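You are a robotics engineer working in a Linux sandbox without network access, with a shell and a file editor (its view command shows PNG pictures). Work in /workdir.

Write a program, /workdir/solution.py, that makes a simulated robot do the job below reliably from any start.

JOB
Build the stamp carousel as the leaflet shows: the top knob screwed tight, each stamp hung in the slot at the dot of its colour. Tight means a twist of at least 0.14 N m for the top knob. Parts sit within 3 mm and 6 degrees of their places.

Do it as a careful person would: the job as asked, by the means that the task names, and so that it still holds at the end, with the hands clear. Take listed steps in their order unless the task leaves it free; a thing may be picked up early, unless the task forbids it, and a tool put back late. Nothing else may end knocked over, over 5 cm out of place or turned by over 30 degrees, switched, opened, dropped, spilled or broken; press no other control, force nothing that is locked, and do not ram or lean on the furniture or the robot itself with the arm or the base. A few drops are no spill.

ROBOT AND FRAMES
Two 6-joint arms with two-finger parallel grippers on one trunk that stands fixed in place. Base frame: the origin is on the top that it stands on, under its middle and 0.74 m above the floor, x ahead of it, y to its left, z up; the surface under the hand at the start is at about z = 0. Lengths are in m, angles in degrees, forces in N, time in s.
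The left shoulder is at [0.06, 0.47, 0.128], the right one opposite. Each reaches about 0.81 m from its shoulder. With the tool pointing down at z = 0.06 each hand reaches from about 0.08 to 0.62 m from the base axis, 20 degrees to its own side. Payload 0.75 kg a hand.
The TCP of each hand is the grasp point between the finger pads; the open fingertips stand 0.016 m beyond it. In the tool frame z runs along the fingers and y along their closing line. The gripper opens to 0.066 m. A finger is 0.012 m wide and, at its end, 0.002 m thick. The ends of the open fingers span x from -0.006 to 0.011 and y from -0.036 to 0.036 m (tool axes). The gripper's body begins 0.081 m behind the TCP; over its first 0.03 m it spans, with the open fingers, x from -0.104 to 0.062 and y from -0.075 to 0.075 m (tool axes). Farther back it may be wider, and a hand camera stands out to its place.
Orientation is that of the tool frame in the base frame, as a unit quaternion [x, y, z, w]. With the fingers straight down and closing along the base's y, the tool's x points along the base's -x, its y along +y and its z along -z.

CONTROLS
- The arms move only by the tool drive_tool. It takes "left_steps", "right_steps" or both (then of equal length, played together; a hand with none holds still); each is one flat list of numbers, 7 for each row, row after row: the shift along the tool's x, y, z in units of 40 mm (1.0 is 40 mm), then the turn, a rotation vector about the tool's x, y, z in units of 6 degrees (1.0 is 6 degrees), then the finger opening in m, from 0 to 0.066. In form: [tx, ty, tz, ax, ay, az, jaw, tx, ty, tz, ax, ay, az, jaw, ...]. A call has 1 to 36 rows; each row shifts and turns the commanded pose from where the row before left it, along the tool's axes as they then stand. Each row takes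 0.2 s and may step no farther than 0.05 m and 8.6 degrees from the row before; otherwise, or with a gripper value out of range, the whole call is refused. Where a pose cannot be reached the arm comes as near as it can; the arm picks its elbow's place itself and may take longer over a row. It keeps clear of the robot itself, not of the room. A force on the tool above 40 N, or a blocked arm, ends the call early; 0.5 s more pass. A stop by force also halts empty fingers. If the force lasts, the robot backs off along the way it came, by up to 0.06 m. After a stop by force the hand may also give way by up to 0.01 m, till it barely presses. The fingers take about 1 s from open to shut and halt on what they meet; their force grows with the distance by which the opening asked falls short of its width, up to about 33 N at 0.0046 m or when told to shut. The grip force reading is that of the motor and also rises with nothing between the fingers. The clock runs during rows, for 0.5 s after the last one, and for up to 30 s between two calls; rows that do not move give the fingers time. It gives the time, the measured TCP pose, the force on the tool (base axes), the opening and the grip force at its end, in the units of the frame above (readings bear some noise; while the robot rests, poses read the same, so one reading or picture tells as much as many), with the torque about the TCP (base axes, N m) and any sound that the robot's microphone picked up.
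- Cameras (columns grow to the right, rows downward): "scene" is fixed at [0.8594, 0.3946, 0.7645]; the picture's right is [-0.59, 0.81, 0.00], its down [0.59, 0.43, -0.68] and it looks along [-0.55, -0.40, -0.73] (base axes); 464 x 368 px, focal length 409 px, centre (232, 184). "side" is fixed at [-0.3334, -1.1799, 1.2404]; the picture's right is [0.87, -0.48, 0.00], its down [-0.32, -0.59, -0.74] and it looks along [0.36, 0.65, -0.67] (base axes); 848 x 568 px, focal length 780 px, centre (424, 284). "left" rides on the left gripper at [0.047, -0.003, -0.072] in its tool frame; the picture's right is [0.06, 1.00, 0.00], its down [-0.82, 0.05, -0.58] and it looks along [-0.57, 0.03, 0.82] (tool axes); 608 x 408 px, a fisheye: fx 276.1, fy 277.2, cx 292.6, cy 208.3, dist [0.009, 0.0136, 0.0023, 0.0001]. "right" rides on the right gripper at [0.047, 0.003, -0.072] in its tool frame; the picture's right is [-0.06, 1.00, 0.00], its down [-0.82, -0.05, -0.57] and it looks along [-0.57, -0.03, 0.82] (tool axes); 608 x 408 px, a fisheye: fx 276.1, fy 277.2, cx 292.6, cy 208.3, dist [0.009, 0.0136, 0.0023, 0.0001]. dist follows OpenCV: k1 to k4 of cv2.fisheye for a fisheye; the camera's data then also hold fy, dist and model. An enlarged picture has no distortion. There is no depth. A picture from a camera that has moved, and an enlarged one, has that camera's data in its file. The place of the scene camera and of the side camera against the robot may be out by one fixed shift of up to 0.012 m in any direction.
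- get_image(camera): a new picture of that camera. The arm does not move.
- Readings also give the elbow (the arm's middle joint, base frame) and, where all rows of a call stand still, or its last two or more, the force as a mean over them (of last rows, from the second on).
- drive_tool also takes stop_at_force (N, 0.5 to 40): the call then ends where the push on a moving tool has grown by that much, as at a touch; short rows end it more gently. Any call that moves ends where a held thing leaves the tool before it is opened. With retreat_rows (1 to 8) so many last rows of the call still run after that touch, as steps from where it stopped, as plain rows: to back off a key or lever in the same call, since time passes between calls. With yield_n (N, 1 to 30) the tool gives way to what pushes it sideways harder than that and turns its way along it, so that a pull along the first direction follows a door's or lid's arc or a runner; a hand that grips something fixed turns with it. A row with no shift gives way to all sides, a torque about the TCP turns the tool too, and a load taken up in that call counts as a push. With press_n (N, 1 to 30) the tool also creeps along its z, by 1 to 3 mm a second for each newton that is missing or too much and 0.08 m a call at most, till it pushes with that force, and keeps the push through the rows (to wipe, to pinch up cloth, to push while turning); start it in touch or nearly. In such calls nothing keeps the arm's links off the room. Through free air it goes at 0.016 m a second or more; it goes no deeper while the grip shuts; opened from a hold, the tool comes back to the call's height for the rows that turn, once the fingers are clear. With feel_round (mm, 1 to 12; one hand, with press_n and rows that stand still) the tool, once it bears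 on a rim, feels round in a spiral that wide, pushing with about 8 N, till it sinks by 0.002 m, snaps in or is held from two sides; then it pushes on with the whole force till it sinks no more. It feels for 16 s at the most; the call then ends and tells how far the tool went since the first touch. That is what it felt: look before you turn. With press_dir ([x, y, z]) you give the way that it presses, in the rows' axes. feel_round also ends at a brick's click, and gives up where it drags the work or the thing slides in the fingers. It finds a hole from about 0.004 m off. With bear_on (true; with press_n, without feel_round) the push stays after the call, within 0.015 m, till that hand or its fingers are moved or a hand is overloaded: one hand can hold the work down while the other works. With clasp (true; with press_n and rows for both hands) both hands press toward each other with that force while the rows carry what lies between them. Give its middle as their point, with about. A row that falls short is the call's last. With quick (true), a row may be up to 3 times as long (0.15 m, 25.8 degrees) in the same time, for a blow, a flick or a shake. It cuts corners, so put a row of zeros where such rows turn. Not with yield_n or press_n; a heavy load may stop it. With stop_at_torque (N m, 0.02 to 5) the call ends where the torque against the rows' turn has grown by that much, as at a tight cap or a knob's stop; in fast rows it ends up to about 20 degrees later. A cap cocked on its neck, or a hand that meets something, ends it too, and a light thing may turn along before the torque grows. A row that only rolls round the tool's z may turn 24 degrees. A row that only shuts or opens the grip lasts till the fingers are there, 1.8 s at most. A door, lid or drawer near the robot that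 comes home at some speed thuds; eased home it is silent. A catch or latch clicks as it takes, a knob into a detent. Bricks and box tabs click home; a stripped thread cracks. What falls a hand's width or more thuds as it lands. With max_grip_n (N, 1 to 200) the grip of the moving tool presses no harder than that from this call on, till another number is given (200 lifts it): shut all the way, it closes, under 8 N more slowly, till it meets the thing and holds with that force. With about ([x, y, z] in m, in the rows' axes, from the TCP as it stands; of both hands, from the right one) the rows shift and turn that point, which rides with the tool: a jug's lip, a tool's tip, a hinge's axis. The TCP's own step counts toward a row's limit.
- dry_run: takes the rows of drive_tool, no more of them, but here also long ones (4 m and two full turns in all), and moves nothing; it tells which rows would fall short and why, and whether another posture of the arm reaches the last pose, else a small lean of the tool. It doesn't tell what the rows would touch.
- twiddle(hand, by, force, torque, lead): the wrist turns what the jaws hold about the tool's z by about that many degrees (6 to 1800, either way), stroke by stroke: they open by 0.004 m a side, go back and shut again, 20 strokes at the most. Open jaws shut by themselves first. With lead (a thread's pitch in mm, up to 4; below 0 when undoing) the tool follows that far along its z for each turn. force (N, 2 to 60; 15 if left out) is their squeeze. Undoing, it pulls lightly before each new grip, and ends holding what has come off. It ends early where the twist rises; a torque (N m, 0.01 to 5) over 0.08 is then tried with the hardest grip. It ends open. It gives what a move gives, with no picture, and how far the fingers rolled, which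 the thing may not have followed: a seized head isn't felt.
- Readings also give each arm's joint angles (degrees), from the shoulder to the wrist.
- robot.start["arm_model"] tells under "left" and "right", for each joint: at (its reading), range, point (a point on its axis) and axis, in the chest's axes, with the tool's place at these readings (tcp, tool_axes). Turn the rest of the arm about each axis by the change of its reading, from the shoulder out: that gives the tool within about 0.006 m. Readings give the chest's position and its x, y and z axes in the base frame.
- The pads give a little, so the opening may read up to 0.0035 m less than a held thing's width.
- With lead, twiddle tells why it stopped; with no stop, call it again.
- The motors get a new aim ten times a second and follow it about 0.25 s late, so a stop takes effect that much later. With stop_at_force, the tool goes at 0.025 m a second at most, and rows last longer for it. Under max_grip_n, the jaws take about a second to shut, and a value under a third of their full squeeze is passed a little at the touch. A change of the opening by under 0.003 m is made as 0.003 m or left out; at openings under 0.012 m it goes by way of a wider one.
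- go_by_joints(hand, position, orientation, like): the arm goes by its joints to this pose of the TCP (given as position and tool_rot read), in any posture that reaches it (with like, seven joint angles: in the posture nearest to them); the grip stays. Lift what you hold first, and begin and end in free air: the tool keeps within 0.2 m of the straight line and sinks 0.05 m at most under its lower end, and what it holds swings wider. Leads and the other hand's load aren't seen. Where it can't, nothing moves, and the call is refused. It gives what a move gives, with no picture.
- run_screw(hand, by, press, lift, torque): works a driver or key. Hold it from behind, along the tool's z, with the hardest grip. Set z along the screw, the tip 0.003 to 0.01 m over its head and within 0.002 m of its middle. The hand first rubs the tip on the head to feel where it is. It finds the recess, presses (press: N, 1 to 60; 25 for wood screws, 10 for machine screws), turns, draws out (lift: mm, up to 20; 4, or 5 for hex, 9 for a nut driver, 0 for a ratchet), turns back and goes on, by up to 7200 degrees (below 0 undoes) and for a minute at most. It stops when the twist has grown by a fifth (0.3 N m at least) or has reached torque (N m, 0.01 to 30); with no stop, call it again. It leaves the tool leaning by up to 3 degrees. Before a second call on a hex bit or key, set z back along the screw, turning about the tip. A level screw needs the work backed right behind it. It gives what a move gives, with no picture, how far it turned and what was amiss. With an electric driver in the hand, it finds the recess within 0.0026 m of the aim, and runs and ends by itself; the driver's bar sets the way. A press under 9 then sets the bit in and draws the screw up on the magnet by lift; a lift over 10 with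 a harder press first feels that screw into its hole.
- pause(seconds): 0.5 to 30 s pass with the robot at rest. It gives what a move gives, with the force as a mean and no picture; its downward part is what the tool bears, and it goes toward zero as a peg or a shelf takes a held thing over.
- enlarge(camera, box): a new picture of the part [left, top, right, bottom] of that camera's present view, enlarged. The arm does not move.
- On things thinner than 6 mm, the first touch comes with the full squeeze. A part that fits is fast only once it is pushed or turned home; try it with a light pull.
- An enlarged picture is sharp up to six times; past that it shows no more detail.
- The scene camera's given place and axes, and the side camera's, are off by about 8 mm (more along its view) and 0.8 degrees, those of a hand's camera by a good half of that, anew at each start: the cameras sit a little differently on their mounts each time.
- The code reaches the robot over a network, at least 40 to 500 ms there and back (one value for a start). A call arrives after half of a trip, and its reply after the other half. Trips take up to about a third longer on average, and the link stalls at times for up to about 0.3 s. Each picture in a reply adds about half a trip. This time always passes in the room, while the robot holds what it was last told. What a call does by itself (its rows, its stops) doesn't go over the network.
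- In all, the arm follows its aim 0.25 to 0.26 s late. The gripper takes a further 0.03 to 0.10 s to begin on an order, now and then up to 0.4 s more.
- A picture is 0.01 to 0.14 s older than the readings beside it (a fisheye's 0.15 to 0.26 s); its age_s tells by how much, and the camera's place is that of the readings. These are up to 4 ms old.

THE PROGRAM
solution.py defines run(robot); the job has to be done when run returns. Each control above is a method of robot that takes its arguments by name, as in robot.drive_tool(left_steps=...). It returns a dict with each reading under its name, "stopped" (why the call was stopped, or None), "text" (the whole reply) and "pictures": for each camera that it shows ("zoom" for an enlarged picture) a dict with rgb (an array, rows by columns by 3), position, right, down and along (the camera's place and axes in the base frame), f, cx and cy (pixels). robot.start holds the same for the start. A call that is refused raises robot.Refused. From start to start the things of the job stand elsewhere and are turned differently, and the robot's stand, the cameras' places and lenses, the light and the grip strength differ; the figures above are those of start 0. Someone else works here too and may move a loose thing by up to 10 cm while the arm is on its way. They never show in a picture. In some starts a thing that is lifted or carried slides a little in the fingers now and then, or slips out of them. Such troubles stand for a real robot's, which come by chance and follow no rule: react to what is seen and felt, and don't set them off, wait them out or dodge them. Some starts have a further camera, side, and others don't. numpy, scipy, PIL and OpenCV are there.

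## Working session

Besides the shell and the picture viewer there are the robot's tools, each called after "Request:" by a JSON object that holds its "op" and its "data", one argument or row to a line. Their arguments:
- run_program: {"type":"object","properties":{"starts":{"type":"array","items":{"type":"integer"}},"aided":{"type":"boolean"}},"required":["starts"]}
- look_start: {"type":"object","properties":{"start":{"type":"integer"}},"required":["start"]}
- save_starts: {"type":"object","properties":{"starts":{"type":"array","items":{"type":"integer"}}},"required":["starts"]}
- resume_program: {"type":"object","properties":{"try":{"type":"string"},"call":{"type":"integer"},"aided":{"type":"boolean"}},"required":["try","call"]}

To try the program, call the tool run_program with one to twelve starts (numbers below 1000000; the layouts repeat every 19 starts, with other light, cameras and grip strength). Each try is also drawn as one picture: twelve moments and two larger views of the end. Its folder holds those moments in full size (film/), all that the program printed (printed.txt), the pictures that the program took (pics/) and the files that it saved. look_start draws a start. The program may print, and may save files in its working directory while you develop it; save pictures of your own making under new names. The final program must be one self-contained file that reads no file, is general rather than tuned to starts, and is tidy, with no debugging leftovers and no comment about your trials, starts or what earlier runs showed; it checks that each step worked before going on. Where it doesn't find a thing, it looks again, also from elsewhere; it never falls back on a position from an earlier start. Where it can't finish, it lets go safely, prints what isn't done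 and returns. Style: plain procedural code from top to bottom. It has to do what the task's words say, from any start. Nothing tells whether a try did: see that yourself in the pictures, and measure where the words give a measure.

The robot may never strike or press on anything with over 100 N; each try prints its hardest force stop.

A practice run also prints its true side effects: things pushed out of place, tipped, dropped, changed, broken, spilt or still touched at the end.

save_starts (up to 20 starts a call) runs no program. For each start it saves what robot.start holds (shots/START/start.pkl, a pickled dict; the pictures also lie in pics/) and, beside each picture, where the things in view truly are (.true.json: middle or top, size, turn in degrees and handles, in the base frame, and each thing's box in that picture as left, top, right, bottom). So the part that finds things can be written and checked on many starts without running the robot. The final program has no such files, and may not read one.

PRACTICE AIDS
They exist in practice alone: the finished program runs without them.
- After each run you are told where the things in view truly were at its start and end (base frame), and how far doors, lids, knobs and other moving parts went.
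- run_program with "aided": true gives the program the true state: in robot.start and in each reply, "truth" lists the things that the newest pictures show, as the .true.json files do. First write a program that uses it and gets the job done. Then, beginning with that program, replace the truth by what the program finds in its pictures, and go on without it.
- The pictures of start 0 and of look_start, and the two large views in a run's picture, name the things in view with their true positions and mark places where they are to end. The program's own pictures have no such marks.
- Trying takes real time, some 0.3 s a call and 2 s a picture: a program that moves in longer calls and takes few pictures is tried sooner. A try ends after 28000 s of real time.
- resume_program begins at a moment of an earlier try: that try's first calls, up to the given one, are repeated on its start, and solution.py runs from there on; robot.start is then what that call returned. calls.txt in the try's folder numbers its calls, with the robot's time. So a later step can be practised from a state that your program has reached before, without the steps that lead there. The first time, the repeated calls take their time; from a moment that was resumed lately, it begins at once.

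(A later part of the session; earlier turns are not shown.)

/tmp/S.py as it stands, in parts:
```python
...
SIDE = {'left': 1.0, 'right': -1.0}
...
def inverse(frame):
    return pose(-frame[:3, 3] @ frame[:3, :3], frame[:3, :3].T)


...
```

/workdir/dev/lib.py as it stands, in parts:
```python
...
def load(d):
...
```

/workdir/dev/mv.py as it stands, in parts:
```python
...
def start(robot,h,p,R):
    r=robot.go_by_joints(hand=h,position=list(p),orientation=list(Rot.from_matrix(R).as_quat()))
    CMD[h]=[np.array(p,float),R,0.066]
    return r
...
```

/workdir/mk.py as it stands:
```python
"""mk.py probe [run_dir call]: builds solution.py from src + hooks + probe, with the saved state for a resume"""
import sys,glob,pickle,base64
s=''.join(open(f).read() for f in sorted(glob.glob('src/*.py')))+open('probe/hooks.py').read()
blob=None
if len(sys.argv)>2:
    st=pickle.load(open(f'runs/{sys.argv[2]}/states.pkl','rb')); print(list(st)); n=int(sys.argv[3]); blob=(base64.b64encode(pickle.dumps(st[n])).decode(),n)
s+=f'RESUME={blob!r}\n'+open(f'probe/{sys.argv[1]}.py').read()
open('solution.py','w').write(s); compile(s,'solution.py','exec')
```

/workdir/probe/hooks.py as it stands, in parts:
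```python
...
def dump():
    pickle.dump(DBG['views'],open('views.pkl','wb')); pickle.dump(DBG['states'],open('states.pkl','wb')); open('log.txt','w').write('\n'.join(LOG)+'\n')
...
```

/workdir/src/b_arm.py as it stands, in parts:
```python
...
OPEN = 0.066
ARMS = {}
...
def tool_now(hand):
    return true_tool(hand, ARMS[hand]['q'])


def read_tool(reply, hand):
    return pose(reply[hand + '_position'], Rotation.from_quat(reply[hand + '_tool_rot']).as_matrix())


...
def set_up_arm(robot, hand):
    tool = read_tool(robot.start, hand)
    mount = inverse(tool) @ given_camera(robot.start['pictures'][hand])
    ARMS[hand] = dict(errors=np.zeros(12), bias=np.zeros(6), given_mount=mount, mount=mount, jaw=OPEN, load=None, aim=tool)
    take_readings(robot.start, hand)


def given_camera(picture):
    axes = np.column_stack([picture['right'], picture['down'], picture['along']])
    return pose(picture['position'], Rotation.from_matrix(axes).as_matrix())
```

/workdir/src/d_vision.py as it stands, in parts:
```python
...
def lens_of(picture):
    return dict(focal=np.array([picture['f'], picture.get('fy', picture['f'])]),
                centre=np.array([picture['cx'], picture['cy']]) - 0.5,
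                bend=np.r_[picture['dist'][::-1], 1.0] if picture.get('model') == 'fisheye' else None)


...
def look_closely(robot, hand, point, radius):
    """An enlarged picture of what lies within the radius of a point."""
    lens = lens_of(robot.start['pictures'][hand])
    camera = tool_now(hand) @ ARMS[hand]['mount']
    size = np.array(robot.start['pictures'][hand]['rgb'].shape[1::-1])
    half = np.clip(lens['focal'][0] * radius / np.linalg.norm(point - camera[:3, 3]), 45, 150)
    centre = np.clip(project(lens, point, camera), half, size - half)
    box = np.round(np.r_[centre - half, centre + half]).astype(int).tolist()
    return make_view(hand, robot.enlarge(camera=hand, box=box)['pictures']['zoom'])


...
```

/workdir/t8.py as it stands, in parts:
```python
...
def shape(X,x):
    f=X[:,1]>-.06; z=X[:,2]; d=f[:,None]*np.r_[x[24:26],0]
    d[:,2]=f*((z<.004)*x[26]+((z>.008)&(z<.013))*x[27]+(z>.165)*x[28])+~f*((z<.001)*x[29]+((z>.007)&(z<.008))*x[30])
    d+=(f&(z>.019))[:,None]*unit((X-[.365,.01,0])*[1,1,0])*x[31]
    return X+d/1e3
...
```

```bash
cd /workdir && python - <<'E'
from dev.ed import *
sub('d_vision.py','''    lens = lens_of(robot.start['pictures'][hand])
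    camera = tool_now(hand) @ ARMS[hand]['mount']
    size = np.array(robot.start['pictures'][hand]['rgb'].shape[1::-1])
''','''    lens, camera = ARMS[hand]['lens'], tool_now(hand) @ ARMS[hand]['mount']
''')
sub('d_vision.py',"half, size - half)","half, lens['size'] - half)")
sub('d_vision.py',"""    return dict(focal=np.array([picture['f'], picture.get('fy', picture['f'])]),
""","""    return dict(size=np.array(picture['rgb'].shape[1::-1]), focal=np.array([picture['f'], picture.get('fy', picture['f'])]),
""")
sub('b_arm.py','''    tool = read_tool(robot.start, hand)
    mount = inverse(tool) @ given_camera(robot.start['pictures'][hand])
    ARMS[hand] = dict(errors=np.zeros(12), bias=np.zeros(6), given_mount=mount, mount=mount, jaw=OPEN, load=None, aim=tool)
''','''    tool, picture = read_tool(robot.start, hand), robot.start['pictures'][hand]
    mount = inverse(tool) @ given_camera(picture)
    ARMS[hand] = dict(errors=np.zeros(12), bias=np.zeros(6), aim=tool, jaw=OPEN, load=None,
                      lens=lens_of(picture), given_mount=mount, mount=mount)
''')
from dev.lib import *
st=pickle.load(open('runs/014_start34/states.pkl','rb')); V=pickle.load(open('runs/014_start34/views.pkl','rb'))
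for s in st.values():
    for h in SIDE: s[0][h]['lens']=lens_of([v for v in V if v['hand']==h][0]['pic'])
pickle.dump(st,open('runs/014_start34/states.pkl','wb'))
E
python mk.py p2 014_start34 108
```

```text
[38, 54, 77, 108]
```

Request:
{"op": "resume_program", "data": {
  "try": "014_start34",
  "call": 108
}}

```text
start 34: the program ran to its end; ended at 286 s after 13 calls; force stops 0; side effects: sc plate is still touched; picture: runs/016_start34/film.png
truly, at the start (base frame, m): carousel foot middle [0.365, 0.01, 0.083], turned -90.0 degrees; chrome column middle [0.41, 0.385, 0.038], turned 35.0 degrees; brass bearing middle [0.334, 0.351, 0.013], turned -93.0 degrees; slotted plate middle [0.333, 0.238, 0.02], turned -93.0 degrees; teal collar middle [0.274, 0.355, 0.018], turned -93.0 degrees; clip dish middle [0.441, -0.352, 0.018], turned -9.0 degrees; round stamp middle [0.4, -0.2, 0.04], turned -90.0 degrees; round stamp middle [0.283, -0.249, 0.04], turned -146.0 degrees; round stamp middle [0.375, -0.316, 0.04], turned 34.0 degrees; round stamp middle [0.32, -0.142, 0.04], turned -90.0 degrees; round stamp middle [0.295, -0.314, 0.04], turned -17.0 degrees; round stamp middle [0.4, -0.258, 0.04], turned -90.0 degrees; round stamp middle [0.32, -0.2, 0.04], turned -90.0 degrees; round stamp middle [0.4, -0.142, 0.04], turned -90.0 degrees; top knob middle [0.33, -0.411, 0.019], turned 134.0 degrees; stamp board middle [0.355, -0.27, 0.004], turned -90.0 degrees
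truly, at the end (base frame, m): carousel foot middle [0.219, -0.045, 0.083], turned -89.0 degrees; chrome column middle [0.219, -0.044, 0.05], turned 2.0 degrees; brass bearing middle [0.219, -0.044, 0.085], turned -111.0 degrees; slotted plate middle [0.125, -0.07, 0.193], turned -125.0 degrees; teal collar middle [0.274, 0.354, 0.018], turned -93.0 degrees; clip dish middle [0.441, -0.352, 0.018], turned -9.0 degrees; round stamp middle [0.4, -0.2, 0.04], turned -90.0 degrees; round stamp middle [0.283, -0.249, 0.04], turned -146.0 degrees; round stamp middle [0.375, -0.316, 0.04], turned 34.0 degrees; round stamp middle [0.32, -0.142, 0.04], turned -90.0 degrees; round stamp middle [0.295, -0.314, 0.04], turned -17.0 degrees; round stamp middle [0.4, -0.258, 0.04], turned -90.0 degrees; round stamp middle [0.32, -0.2, 0.04], turned -90.0 degrees; round stamp middle [0.4, -0.142, 0.04], turned -90.0 degrees; top knob middle [0.33, -0.411, 0.019], turned 134.0 degrees; stamp board middle [0.355, -0.27, 0.004], turned -90.0 degrees
Trouble('the rod cannot be seen')
```

```bash
cd /workdir && grep -v refine runs/016_start34/log.txt | tail -n +8 | cut -c1-110
```

```text
117   load plate [0.5 -0.1 0.1][0.1 0.1 -0.1] sup 0.80
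121 Trouble('the rod cannot be seen')
```

```bash
cd /workdir && ls && wc -l src/*.py && cat mk.py && cat probe/hooks.py && cat probe/p2.py
```

```text
dev
mk.py
mont.py
pics
probe
runs
shots
solution.py
src
start0
t0.py
t0.txt
t1.py
t10.py
t11.py
t12.py
t2.py
t20.py
t21.py
t22.py
t23.py
t24.py
t25.py
t26.py
t27.py
t28.py
t3.py
t30.py
t31.py
t32.py
t33.py
t34.py
t35.py
t36.py
t37.py
t38.py
t4.py
t5.py
t6.py
t7.py
t8.py
t9.py
   58 src/a_base.py
  174 src/b_arm.py
  153 src/c_shapes.py
  228 src/d_vision.py
  185 src/e_find.py
  113 src/f_calib.py
  163 src/g_room.py
   57 src/h_survey.py
   70 src/i_carousel.py
  133 src/j_plan.py
  105 src/k_handle.py
  109 src/l_steps.py
 1548 total
"""mk.py probe [run_dir call]: builds solution.py from src + hooks + probe, with the saved state for a resume"""
import sys,glob,pickle,base64
s=''.join(open(f).read() for f in sorted(glob.glob('src/*.py')))+open('probe/hooks.py').read()
blob=None
if len(sys.argv)>2:
    st=pickle.load(open(f'runs/{sys.argv[2]}/states.pkl','rb')); print(list(st)); n=int(sys.argv[3]); blob=(base64.b64encode(pickle.dumps(st[n])).decode(),n)
s+=f'RESUME={blob!r}\n'+open(f'probe/{sys.argv[1]}.py').read()
open('solution.py','w').write(s); compile(s,'solution.py','exec')


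import pickle, time, traceback
DBG=dict(views=[],n=0,truth=None,verbose=True,states={})
_mv=make_view
def make_view(hand,picture):
    v=_mv(hand,picture); a=ARMS[hand]
    DBG['views'].append(dict(hand=hand,pic=picture,arm={k:(x.copy() if hasattr(x,'copy') else x) for k,x in a.items()},world=dict(WORLD),fitted=list(FITTED),slots=dict(SLOTS),call=DBG['n'],truth=DBG['truth']))
    return v
class Spy:
    def __init__(s,r): s.r=r; s.start=r.start; s.Refused=r.Refused
    def __getattr__(s,k):
        def f(**kw):
            DBG['n']+=1; out=getattr(s.r,k)(**kw)
            if 'left_position' in out: DBG['last']=out
            if out.get('truth'): DBG['truth']=out['truth']
            if out.get('stopped'): log('STOPPED',k,out['stopped'])
            for l in out['text'].split('\n'):
                if 'sound' in l.lower() or 'heard' in l.lower(): log('SOUND',l[:120])
            return out
        return f
LOG=[]
def log(*a): LOG.append('%d '%DBG['n']+' '.join(str(x) for x in a))
def mark(tag):
    import copy; DBG['states'][DBG['n']]=copy.deepcopy((ARMS,WORLD,FITTED,SLOTS)); log('=====',tag,'t=%.0f'%DBG.get('last',{}).get('clock',0))
def dump():
    pickle.dump(DBG['views'],open('views.pkl','wb')); pickle.dump(DBG['states'],open('states.pkl','wb')); open('log.txt','w').write('\n'.join(LOG)+'\n')
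def fmt(v,n=1): return '['+' '.join(f'{x:.{n}f}' for x in v)+']'
def d6(d): return fmt(d[:3]/MM)+fmt(d[3:]/DEG)
def tru(word): return [(t['centre'],t['tilt'],t['yaw']) for t in DBG['truth'] or [] if word in t['name']]
def force(h): r=DBG['last']; return fmt(r[h+'_wrist_force'],0)+f" w{r[h+'_gripper_width']*1e3:.1f} g{r[h+'_finger_force']:.0f}"
def wrap(fname,after=None,before=None):
    orig=globals()[fname]
    def f(*a,**k):
        pre=before(*a,**k) if before else None
        out=orig(*a,**k)
        if after: after(out,pre,*a,**k)
        return out
    globals()[fname]=f
wrap('slide',lambda out,pre,robot,h,goal,*a,**k: log('  slide',h[0],fmt(goal[:3,3]/MM,0),'short',d6(out),force(h)))
wrap('check_load',lambda out,pre,robot,h: log('  load',ARMS[h]['load'],d6(np.r_[ARMS[h]['held'][:3,3]-pre[:3,3],difference(pre,ARMS[h]['held'])[3:]]),'sup %.2f'%DBG['sup']),lambda robot,h: ARMS[h]['held'])
wrap('edge_support',lambda out,*a,**k: DBG.update(sup=out[0]))
wrap('refine',lambda out,pre,name,guess,views,reach: len(views)==1 and DBG.get('job') and log('  refine',name,'q %.2f'%out[0],fmt((middle(name,out[1])-middle(name,guess))/MM) if kind(name) in SECTIONS else '',fmt(np.cross(guess[:3,2],out[1][:3,2])/DEG)))
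wrap('check_carousel',lambda out,pre,robot,h: log('  carousel',fmt((out[1][:3,3]-pre[0][:3,3]-EZ*SEATS['plate']*('plate' in FITTED))/MM),'tilt',fmt(out[1][:2,2]/DEG),'yaw %.1f'%(difference(pre[1],WORLD['plate'])[5]/DEG) if 'plate' in FITTED else '','sup %.2f'%DBG['sup']),lambda robot,h:(WORLD['foot'],WORLD.get('plate')))
wrap('find_rod',lambda out,pre,*a: log('  rod',fmt(out/MM),'moved',fmt((out-pre[:3,3]-EZ*ROD_TIP)/MM),'sup %.2f'%DBG['sup']),lambda *a: WORLD['foot'])
wrap('next_carry',lambda out,pre,name: log(' carry',name,out[0][:2],'lean %.0f'%(out[0][2]/DEG),'from',fmt(middle(name,WORLD[name])/MM,0),fmt(WORLD[name][:3,2],2),'rest',None if out[2] is None else fmt(middle(name,out[2])/MM,0)+fmt(out[2][:3,2],2)))
wrap('survey',lambda out,*a: (DBG.update(job=True),log('survey missing',out,[int(v) for v in SLOTS.values()])))
def restore(blob,n):
    import base64
    a,w,f,s=pickle.loads(base64.b64decode(blob)); ARMS.update(a); WORLD.update(w); FITTED.extend(f); SLOTS.update(s); DBG.update(n=n,job=True)
wrap('set_jaw',lambda out,pre,robot,h,o,**k: log('  jaw %.0f'%(o/MM),force(h)))
def run(robot):
    robot=Spy(robot)
    try:
        if RESUME: restore(*RESUME)
        else: raise_hands(robot); survey(robot); mark('foot'); set_foot(robot)
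        for name in STACK[:-1]:
            if name not in FITTED: mark(name); thread_on(robot,name)
        mark('knob')
        hand=bring(robot,'knob'); ARMS[hand]['x']=hover_over_rod(robot,hand); mark('hover')
    except Exception as e:
        log(repr(e) if isinstance(e,Trouble) else traceback.format_exc()[-500:]); print(repr(e))
    finally: dump()
```

```bash
cd /workdir && cat src/a_base.py src/b_arm.py src/c_shapes.py
```

```text
"""Builds the stamp carousel. Lengths are in m, angles in rad, poses are 4 x 4 matrices."""
import cv2
import numpy as np
from scipy.optimize import linear_sum_assignment
from scipy.spatial.transform import Rotation

MM, DEG = 1e-3, np.pi / 180
EX, EY, EZ = np.eye(3)
SIDE = {'left': 1.0, 'right': -1.0}


class Trouble(Exception):
    """A step did not work."""


# ---------------------------------------------------------------- poses

def unit(v):
    return v / (np.linalg.norm(v, axis=-1, keepdims=True) + 1e-12)


def pose(position=(0, 0, 0), rotation=np.eye(3)):
    result = np.eye(4)
    result[:3, :3], result[:3, 3] = rotation, position
    return result


def turn(rotvec):
    return pose(rotation=cv2.Rodrigues(np.asarray(rotvec, float))[0])


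def inverse(frame):
    return pose(-frame[:3, 3] @ frame[:3, :3], frame[:3, :3].T)


def apply(frame, points):
    return points @ frame[:3, :3].T + frame[:3, 3]


def nudge(frame, step):
    """The frame shifted by step[:3] and turned about its origin by step[3:], in the outer axes."""
    return pose(frame[:3, 3] + step[:3], turn(step[3:])[:3, :3] @ frame[:3, :3])


def difference(start, end):
    """The step that nudges start to end."""
    rotation = end[:3, :3] @ start[:3, :3].T
    axis = (rotation[(2, 0, 1), (1, 2, 0)] - rotation[(1, 2, 0), (2, 0, 1)]) / 2
    sine, cosine = np.linalg.norm(axis), (np.trace(rotation) - 1) / 2
    rotvec = axis * np.arctan2(sine, cosine) / (sine + 1e-15) if cosine > 0 else cv2.Rodrigues(rotation)[0].ravel()
    return np.concatenate([end[:3, 3] - start[:3, 3], rotvec])


def pointing_down(position, yaw, pitch=0.0):
    """A tool pose with the fingers down and the camera facing along yaw; pitch makes it look steeper."""
    return pose(position) @ turn(EZ * yaw) @ turn(EY * (np.pi + pitch))


# ---------------------------------------------------------------- arms

UPPER_ARM, FOREARM, WRIST_TO_TCP = np.array([0.0595, 0.0, 0.3]), 0.3, 0.1998
JOINT_LOW = np.array([-170, -98, 10, -110, 10, -170]) * DEG
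JOINT_HIGH = np.array([170, 66, 168, 110, 122, 170]) * DEG
FRICTION_LAG = np.array([0.12, 0.6, 0.35, 0.17, 0.28, 0.08]) * DEG
OPEN = 0.066
ARMS = {}


def shoulder(hand):
    return np.array([0.06, 0.47 * SIDE[hand], 0.128])


def other_hand(hand):
    return 'left' if hand == 'right' else 'right'


def links(hand, q):
    """Frames of the upper arm, the forearm and the tool of an ideal arm."""
    s = SIDE[hand]
    upper = pose(shoulder(hand)) @ turn(-s * q[0] * EZ) @ turn(q[1] * EY)
    fore = upper @ pose(UPPER_ARM) @ turn((q[2] - np.pi / 2) * EY)
    wrist = fore @ pose(FOREARM * EX) @ turn(-s * q[3] * EX) @ turn(q[4] * EY) @ turn(-s * q[5] * EX)
    return upper, fore, wrist @ pose(WRIST_TO_TCP * EX) @ turn(np.pi / 2 * EY)


def ideal_joints(hand, tool):
    """Joint angles of an ideal arm for a tool pose, or None if it is too far away."""
    s = SIDE[hand]
    x, y, z = tool[:3, 3] - WRIST_TO_TCP * tool[:3, 2] - shoulder(hand)
    reach, upper = np.sqrt(x * x + y * y + z * z), np.linalg.norm(UPPER_ARM)
    if not 0.05 < reach < upper + FOREARM:
        return None
    at_shoulder = np.arccos((upper ** 2 + reach ** 2 - FOREARM ** 2) / (2 * upper * reach))
    at_elbow = np.arccos((upper ** 2 + FOREARM ** 2 - reach ** 2) / (2 * upper * FOREARM))
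    crook, heading = np.arctan2(UPPER_ARM[0], UPPER_ARM[2]), np.arctan2(y, x)
    lift = np.arctan2(np.hypot(x, y), z) - at_shoulder - crook
    bend = np.pi - at_elbow + crook
    m = (turn((np.pi / 2 - lift - bend) * EY) @ turn(-heading * EZ) @ tool @ turn(-np.pi / 2 * EY))
    return np.array([-s * heading, lift, bend, -s * np.arctan2(m[1, 0], -m[2, 0]),
                     np.arccos(np.clip(m[0, 0], -1, 1)), -s * np.arctan2(m[0, 1], m[0, 2])])


def stand(errors):
    return nudge(np.eye(4), errors[6:12])


def true_tool(hand, q, errors=None):
    """Where the tool is at these readings; errors are six joint offsets and the stand's misplacement."""
    errors = ARMS[hand]['errors'] if errors is None else errors
    return stand(errors) @ links(hand, q + errors[:6])[2]


def joints_for(hand, tool):
    """The readings at which the tool truly has this pose, or None if it is out of reach."""
    errors = ARMS[hand]['errors']
    q = ideal_joints(hand, inverse(stand(errors)) @ tool)
    if q is None or np.any(q - errors[:6] < JOINT_LOW) or np.any(q - errors[:6] > JOINT_HIGH):
        return None
    return q - errors[:6]


def tool_now(hand):
    return true_tool(hand, ARMS[hand]['q'])


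def read_tool(reply, hand):
    return pose(reply[hand + '_position'], Rotation.from_quat(reply[hand + '_tool_rot']).as_matrix())


def take_readings(reply, hand):
    """Notes the opening and the joint angles, which are read both directly and by way of the tool's pose."""
    coarse = np.delete(reply[hand + '_joint angles'], 2) * DEG
    fine = ideal_joints(hand, read_tool(reply, hand))
    agree = fine is not None and np.abs(fine - coarse).max() < 0.4 * DEG
    ARMS[hand].update(q=0.35 * fine + 0.65 * coarse if agree else coarse, width=reply[hand + '_gripper_width'])


def send(robot, hand, aims, **options):
    """Drives the commanded pose through the aims, a row each."""
    arm, rows = ARMS[hand], []
    for aim in aims:
        step = difference(np.eye(4), inverse(arm['aim']) @ aim)
        parts = int(max(np.linalg.norm(step[:3]) / 0.045, np.linalg.norm(step[3:]) / (8 * DEG))) + 1
        for k in range(1, parts + 1):
            row = difference(np.eye(4), inverse(nudge(np.eye(4), step * (k - 1) / parts))
                             @ nudge(np.eye(4), step * k / parts))
            rows.append([*(row[:3] / 0.04), *(row[3:] / (6 * DEG)), arm['jaw']])
        arm['aim'] = aim
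    for first in range(0, len(rows), 36):
        reply = robot.drive_tool(**{hand + '_steps': np.ravel(rows[first:first + 36]).tolist()}, **options)
        take_readings(reply, hand)
        if reply['stopped']:
            break
    return reply


def sag(hand, q):
    """How far the joints give way to gravity."""
    reach = np.linalg.norm((apply(links(hand, q)[2], -0.15 * EZ) - shoulder(hand))[:2])
    return ARMS[hand]['bias'] + np.array([0, 2.05 * reach, 0.45, 0, 0, 0]) * DEG


def follow(robot, hand, path, learn=True, **options):
    """Runs through joint angles, leading each joint by its sag and its friction."""
    arm, aims = ARMS[hand], []
    before = arm['q']
    for q in path:
        turning = np.abs(q - before) > 0.03 * DEG
        arm['order'] = np.where(turning, q - sag(hand, q) + np.sign(q - before) * FRICTION_LAG, arm['order'])
        before = np.where(turning, q, before)
        aims.append(links(hand, arm['order'])[2])
    reply = send(robot, hand, aims + aims[-1:], **options)
    if learn and not reply['stopped']:
        arm['bias'] = arm['bias'] + 0.4 * (arm['q'] - path[-1])
    return reply


def eased(count):
    """Fractions of a way that start and end gently."""
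    return (1 - np.cos(np.pi * np.arange(1, count + 1) / count)) / 2


def row_count(start, end, stride):
    step = difference(start, end)
    return 2 + int(1.5 * max(np.linalg.norm(step[:3]) / stride, np.linalg.norm(step[3:]) / (8 * DEG)))


def straight_path(hand, start, end, stride=0.03):
    """Joint angles along a straight line between two tool poses, or None if part of it is out of reach."""
    step = difference(start, end)
    path = [joints_for(hand, nudge(start, step * f)) for f in eased(row_count(start, end, stride))]
    if any(q is None for q in path) or np.abs(np.diff(path, axis=0)).max() > 60 * DEG:
        return None
    return path


def swing_path(hand, q_start, q_end):
    count = max(row_count(true_tool(hand, q_start), true_tool(hand, q_end), 0.04),
                int(np.abs(q_end - q_start).max() / (7 * DEG)))
    return [q_start + f * (q_end - q_start) for f in eased(count)]


def aim_is_lost(hand):
    """A call that stops early leaves the commanded pose at the measured one."""
    arm = ARMS[hand]
    arm.update(order=arm['q'], aim=links(hand, arm['q'])[2])


def synchronise(robot, hand):
    """Makes the commanded pose a known one, right where the arm is."""
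    arm = ARMS[hand]
    arm['order'] = arm['q'] - sag(hand, arm['q'])
    arm['aim'] = links(hand, arm['order'])[2]
    take_readings(robot.go_by_joints(
        hand=hand, position=arm['aim'][:3, 3].tolist(),
        orientation=Rotation.from_matrix(arm['aim'][:3, :3]).as_quat().tolist(),
        like=np.insert(arm['order'] / DEG, 2, 0.0).tolist()), hand)


def set_up_arm(robot, hand):
    tool, picture = read_tool(robot.start, hand), robot.start['pictures'][hand]
    mount = inverse(tool) @ given_camera(picture)
    ARMS[hand] = dict(errors=np.zeros(12), bias=np.zeros(6), aim=tool, jaw=OPEN, load=None,
                      lens=lens_of(picture), given_mount=mount, mount=mount)
    take_readings(robot.start, hand)


def given_camera(picture):
    axes = np.column_stack([picture['right'], picture['down'], picture['along']])
    return pose(picture['position'], Rotation.from_matrix(axes).as_matrix())


# ---------------------------------------------------------------- the things and their shapes

STACK = ('column', 'bearing', 'plate', 'collar', 'dish', 'knob')
STAMPS = ('brown', 'white', 'purple', 'blue', 'green', 'yellow', 'orange', 'red')
BOARDS = {'parts board': (0.1, 0.125), 'stamp board': (0.09, 0.15)}
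BOARD_TOP, ROD_TIP, PLATE_THICKNESS, DOT_CIRCLE = 0.008, 0.1667, 0.004, 0.04
LEAFLET_DEPTH, LEAFLET_LEAN, LEAFLET_WIDTH, LEAFLET_HEIGHT = 0.193, 0.142, 0.42, 0.265

# Half sections (radius, height) in mm, counter-clockwise. A thing's z runs up its axis from its underside.
SECTIONS = {name: np.array(points) * MM for name, points in {
    'foot': [(0, 2.5), (60, 2.5), (60, 10.5), (58.5, 12), (14, 18), (3.9, 18), (3.9, 165.7), (3, 166.7), (0, 166.7)],
    'tip': [(0, 153), (3.9, 153), (3.9, 165.7), (3, 166.7), (0, 166.7)],
    'column': [(4.5, 0), (11, 0), (11, 60), (4.5, 60)],
    'bearing': [(4.5, 0), (16, 0), (16, 10), (4.5, 10)],
    'plate': [(4.5, 4), (13, 4), (13, 24), (4.5, 24)],
    'collar': [(4.5, 0), (10, 0), (10, 20), (4.5, 20)],
    'dish': [(4.5, 0), (27, 0), (27, 16), (24, 16), (24, 3), (8, 3), (8, 20), (4.5, 20)],
    'knob': [(0, 14), (4.3, 14), (4.3, 0), (9, 0), (9, 6), (15, 6), (15, 18), (12, 21), (7, 22), (0, 22)],
    'stamp': [(0, 0), (13.5, 0), (13.5, 3), (15, 3), (15, 14), (14.4, 15.4), (13, 16), (4.5, 16), (4.5, 44), (10, 44),
              (12, 46), (12, 60.4), (11.5, 62.2), (10.2, 63.5), (8.4, 64), (0, 64)]}.items()}
PLATE_TOOTH = np.array([(56, 0), (56, 5.7), (75, 5.7), (79.4, 9.7), (73.9, 30.6)]) * MM
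FINGER_CORNERS = np.array([(8.67, 1.66, 16), (8.8, 0, 16), (-1.13, -0.18, 16), (-12.57, 3.02, -15),
                           (14.57, 15.96, -15)]) * MM

# Colours as multiples of the table's, with how far their brightness varies, and a circle (mm) inside the paint.
PAINTS = {'brown': ((0.65, 0.45, 0.35), 0.2), 'white': ((1.3, 1.27, 1.28), 0.15), 'purple': ((0.64, 0.44, 0.8), 0.2),
          'blue': ((0.41, 0.55, 0.96), 0.2), 'green': ((0.41, 0.71, 0.48), 0.2), 'yellow': ((1.25, 1.05, 0.36), 0.17),
          'orange': ((1.2, 0.66, 0.33), 0.17), 'red': ((0.92, 0.36, 0.31), 0.2), 'foot': ((0.42, 0.47, 0.45), 0.25),
          'column': ((0.9, 0.88, 0.88), 0.6), 'bearing': ((0.92, 0.7, 0.24), 0.4), 'plate': ((0.42, 0.43, 0.46), 0.25),
          'collar': ((0.42, 0.73, 0.8), 0.3), 'dish': ((0.38, 0.39, 0.42), 0.3), 'knob': ((0.36, 0.37, 0.39), 0.3)}
PATCHES = {'stamp': (9.5, 53), 'foot': (40, 14), 'column': (7.7, 50), 'bearing': (11, 7), 'plate': (25, 4),
           'collar': (7.3, 13), 'dish': (17, 5), 'knob': (11, 13)}


def kind(name):
    return 'stamp' if name in STAMPS else name


def ring(radius, height, count, middle=(0.0, 0.0)):
    """Points and tangents of a level circle."""
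    angle = np.arange(count) * 2 * np.pi / count
    out = np.column_stack([np.cos(angle), np.sin(angle), 0 * angle])
    return out * radius + [*middle, height], np.cross(EZ, out)


def line(start, end, spacing):
    """Points and tangents of a straight edge."""
    start, end = np.asarray(start, float), np.asarray(end, float)
    count = int(np.linalg.norm(end - start) / spacing) + 1
    points = start + np.outer((np.arange(count) + 0.5) / count, end - start)
    return points, np.tile(unit(end - start), (count, 1))


def joined(edges):
    return tuple(np.concatenate(part) for part in zip(*edges))


def within(section, points):
    radius, height = np.hypot(points[..., 0], points[..., 1]), points[..., 2]
    inside = np.zeros(radius.shape, bool)
    for (r0, z0), (r1, z1) in zip(section, np.roll(section, -1, 0)):
        if z0 != z1:
            inside ^= ((z0 > height) != (z1 > height)) & (radius < r0 + (height - z0) * (r1 - r0) / (z1 - z0))
    return inside


def unhidden(section, edges, eye):
    points, tangents = edges
    steps = np.geomspace(0.0015, np.hypot(2 * section[:, 0].max(), section[:, 1].max()), 20)
    seen = ~within(section, points[:, None] + unit(eye - points)[:, None] * steps[:, None]).any(1)
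    return points[seen], tangents[seen]


def turned_edges(section, eye, spacing):
    """Silhouette and sharp rims of a turned solid."""
    sides = np.roll(section, -1, 0) - section
    normals = unit(sides[:, ::-1] * [1, -1])
    away, heading = np.hypot(eye[0], eye[1]) + 1e-9, np.arctan2(eye[1], eye[0])
    edges = []
    for i, (radius, height) in enumerate(section):
        if radius > 0:
            points, tangents = ring(radius, height, max(16, int(2 * np.pi * radius / spacing)))
            sight = np.column_stack([points[:, :2] @ eye[:2] / radius - radius, eye[2] - points[:, 2]])
            before, after = sight @ normals[i - 1] > 0, sight @ normals[i] > 0
            convex, sharp = sides[i] @ normals[i - 1] < 0, normals[i - 1] @ normals[i] < 0.6
            keep = (before != after) & convex | before & after & sharp
            edges.append((points[keep], tangents[keep]))
        if normals[i, 0] > 1e-6:
            cosine = (radius - normals[i, 1] * (eye[2] - height) / normals[i, 0]) / away
            for angle in heading + np.arccos(cosine) * np.array([1, -1]) if abs(cosine) < 1 else ():
                ends = [(r * np.cos(angle), r * np.sin(angle), z) for r, z in (section[i], section[i] + sides[i])]
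                edges.append(line(*ends, spacing))
    return joined(edges)


def middle(name, frame):
    return apply(frame, EZ * SECTIONS[kind(name)][:, 1].max() / 2)


def patch(name):
    return ring(*np.array(PATCHES[kind(name)]) * MM, 16)[0]


def dot_middles():
    return ring(DOT_CIRCLE, PLATE_THICKNESS, 8)[0]


def plate_edges(eye, spacing):
    """The slotted rim and the dots; a slot and its dot lie along the plate's x."""
    half = np.column_stack([PLATE_TOOTH, np.zeros(len(PLATE_TOOTH))])
    tooth = np.vstack([half[:0:-1] * [1, -1, 1], half[1:-1]])
    corners = np.vstack([apply(turn(EZ * k * 45 * DEG), tooth) for k in range(8)])
    edges = [ring(0.0075, PLATE_THICKNESS, max(12, int(0.047 / spacing)), dot[:2]) for dot in dot_middles()]
    for start, end in zip(corners, np.roll(corners, -1, 0)):
        far_side = np.cross(end - start, EZ) @ (eye - start) * np.sign(eye[2]) < 0
        lift = EZ * PLATE_THICKNESS * (far_side == (eye[2] > 0))
        edges.append(line(start + lift, end + lift, spacing))
    return joined(edges)


def outline(name, eye, spacing):
    """Points and tangents, in the thing's frame, of the edges that show from the eye."""
    if name in BOARDS:
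        corners = np.array([(1, 1, 1), (-1, 1, 1), (-1, -1, 1), (1, -1, 1)]) * [*BOARDS[name], BOARD_TOP - MM]
        return joined([line(a, b, 2 * spacing) for a, b in zip(corners, np.roll(corners, 1, 0))])
    if name == 'leaflet':
        return leaflet_edges(3 * spacing)
    section = SECTIONS[kind(name)]
    edges = [turned_edges(section, eye, spacing)] + ([plate_edges(eye, 1.5 * spacing)] if name == 'plate' else [])
    return unhidden(section, joined(edges), eye)


def on_leaflet(across, up):
    """The point of the printed face at these fractions of its width and height; it faces along -x."""
    return np.array([up * LEAFLET_LEAN - LEAFLET_DEPTH / 2, (0.5 - across) * LEAFLET_WIDTH, up * LEAFLET_HEIGHT])


def leaflet_edges(spacing):
    """The sheet's border and the rules between its panels."""
    rules = [((0, up), (1, up)) for up in (0, 0.335, 0.633, 1)] + [((across, 0), (across, 1)) for across in (0, 0.26, 1)]
    rules += [((across, 0.335), (across, 0.92)) for across in (0.5, 0.74)]
    return joined([line(on_leaflet(*start), on_leaflet(*end), spacing) for start, end in rules])


def finger_edges(width):
    """Edges of both fingers that stand against the background, in the tool's frame."""
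    outer, inner, back, back_up, outer_up = FINGER_CORNERS + EY * width / 2
    points, tangents = joined([line(0.8 * inner + 0.2 * back, 0.2 * inner + 0.8 * back, 0.5 * MM),
                               line(0.95 * back + 0.05 * back_up, back_up, 1.3 * MM),
                               line(0.95 * outer + 0.05 * outer_up, outer_up, 1.3 * MM)])
    return joined([(points, tangents), (points * [1, -1, 1], tangents * [1, -1, 1])])
```

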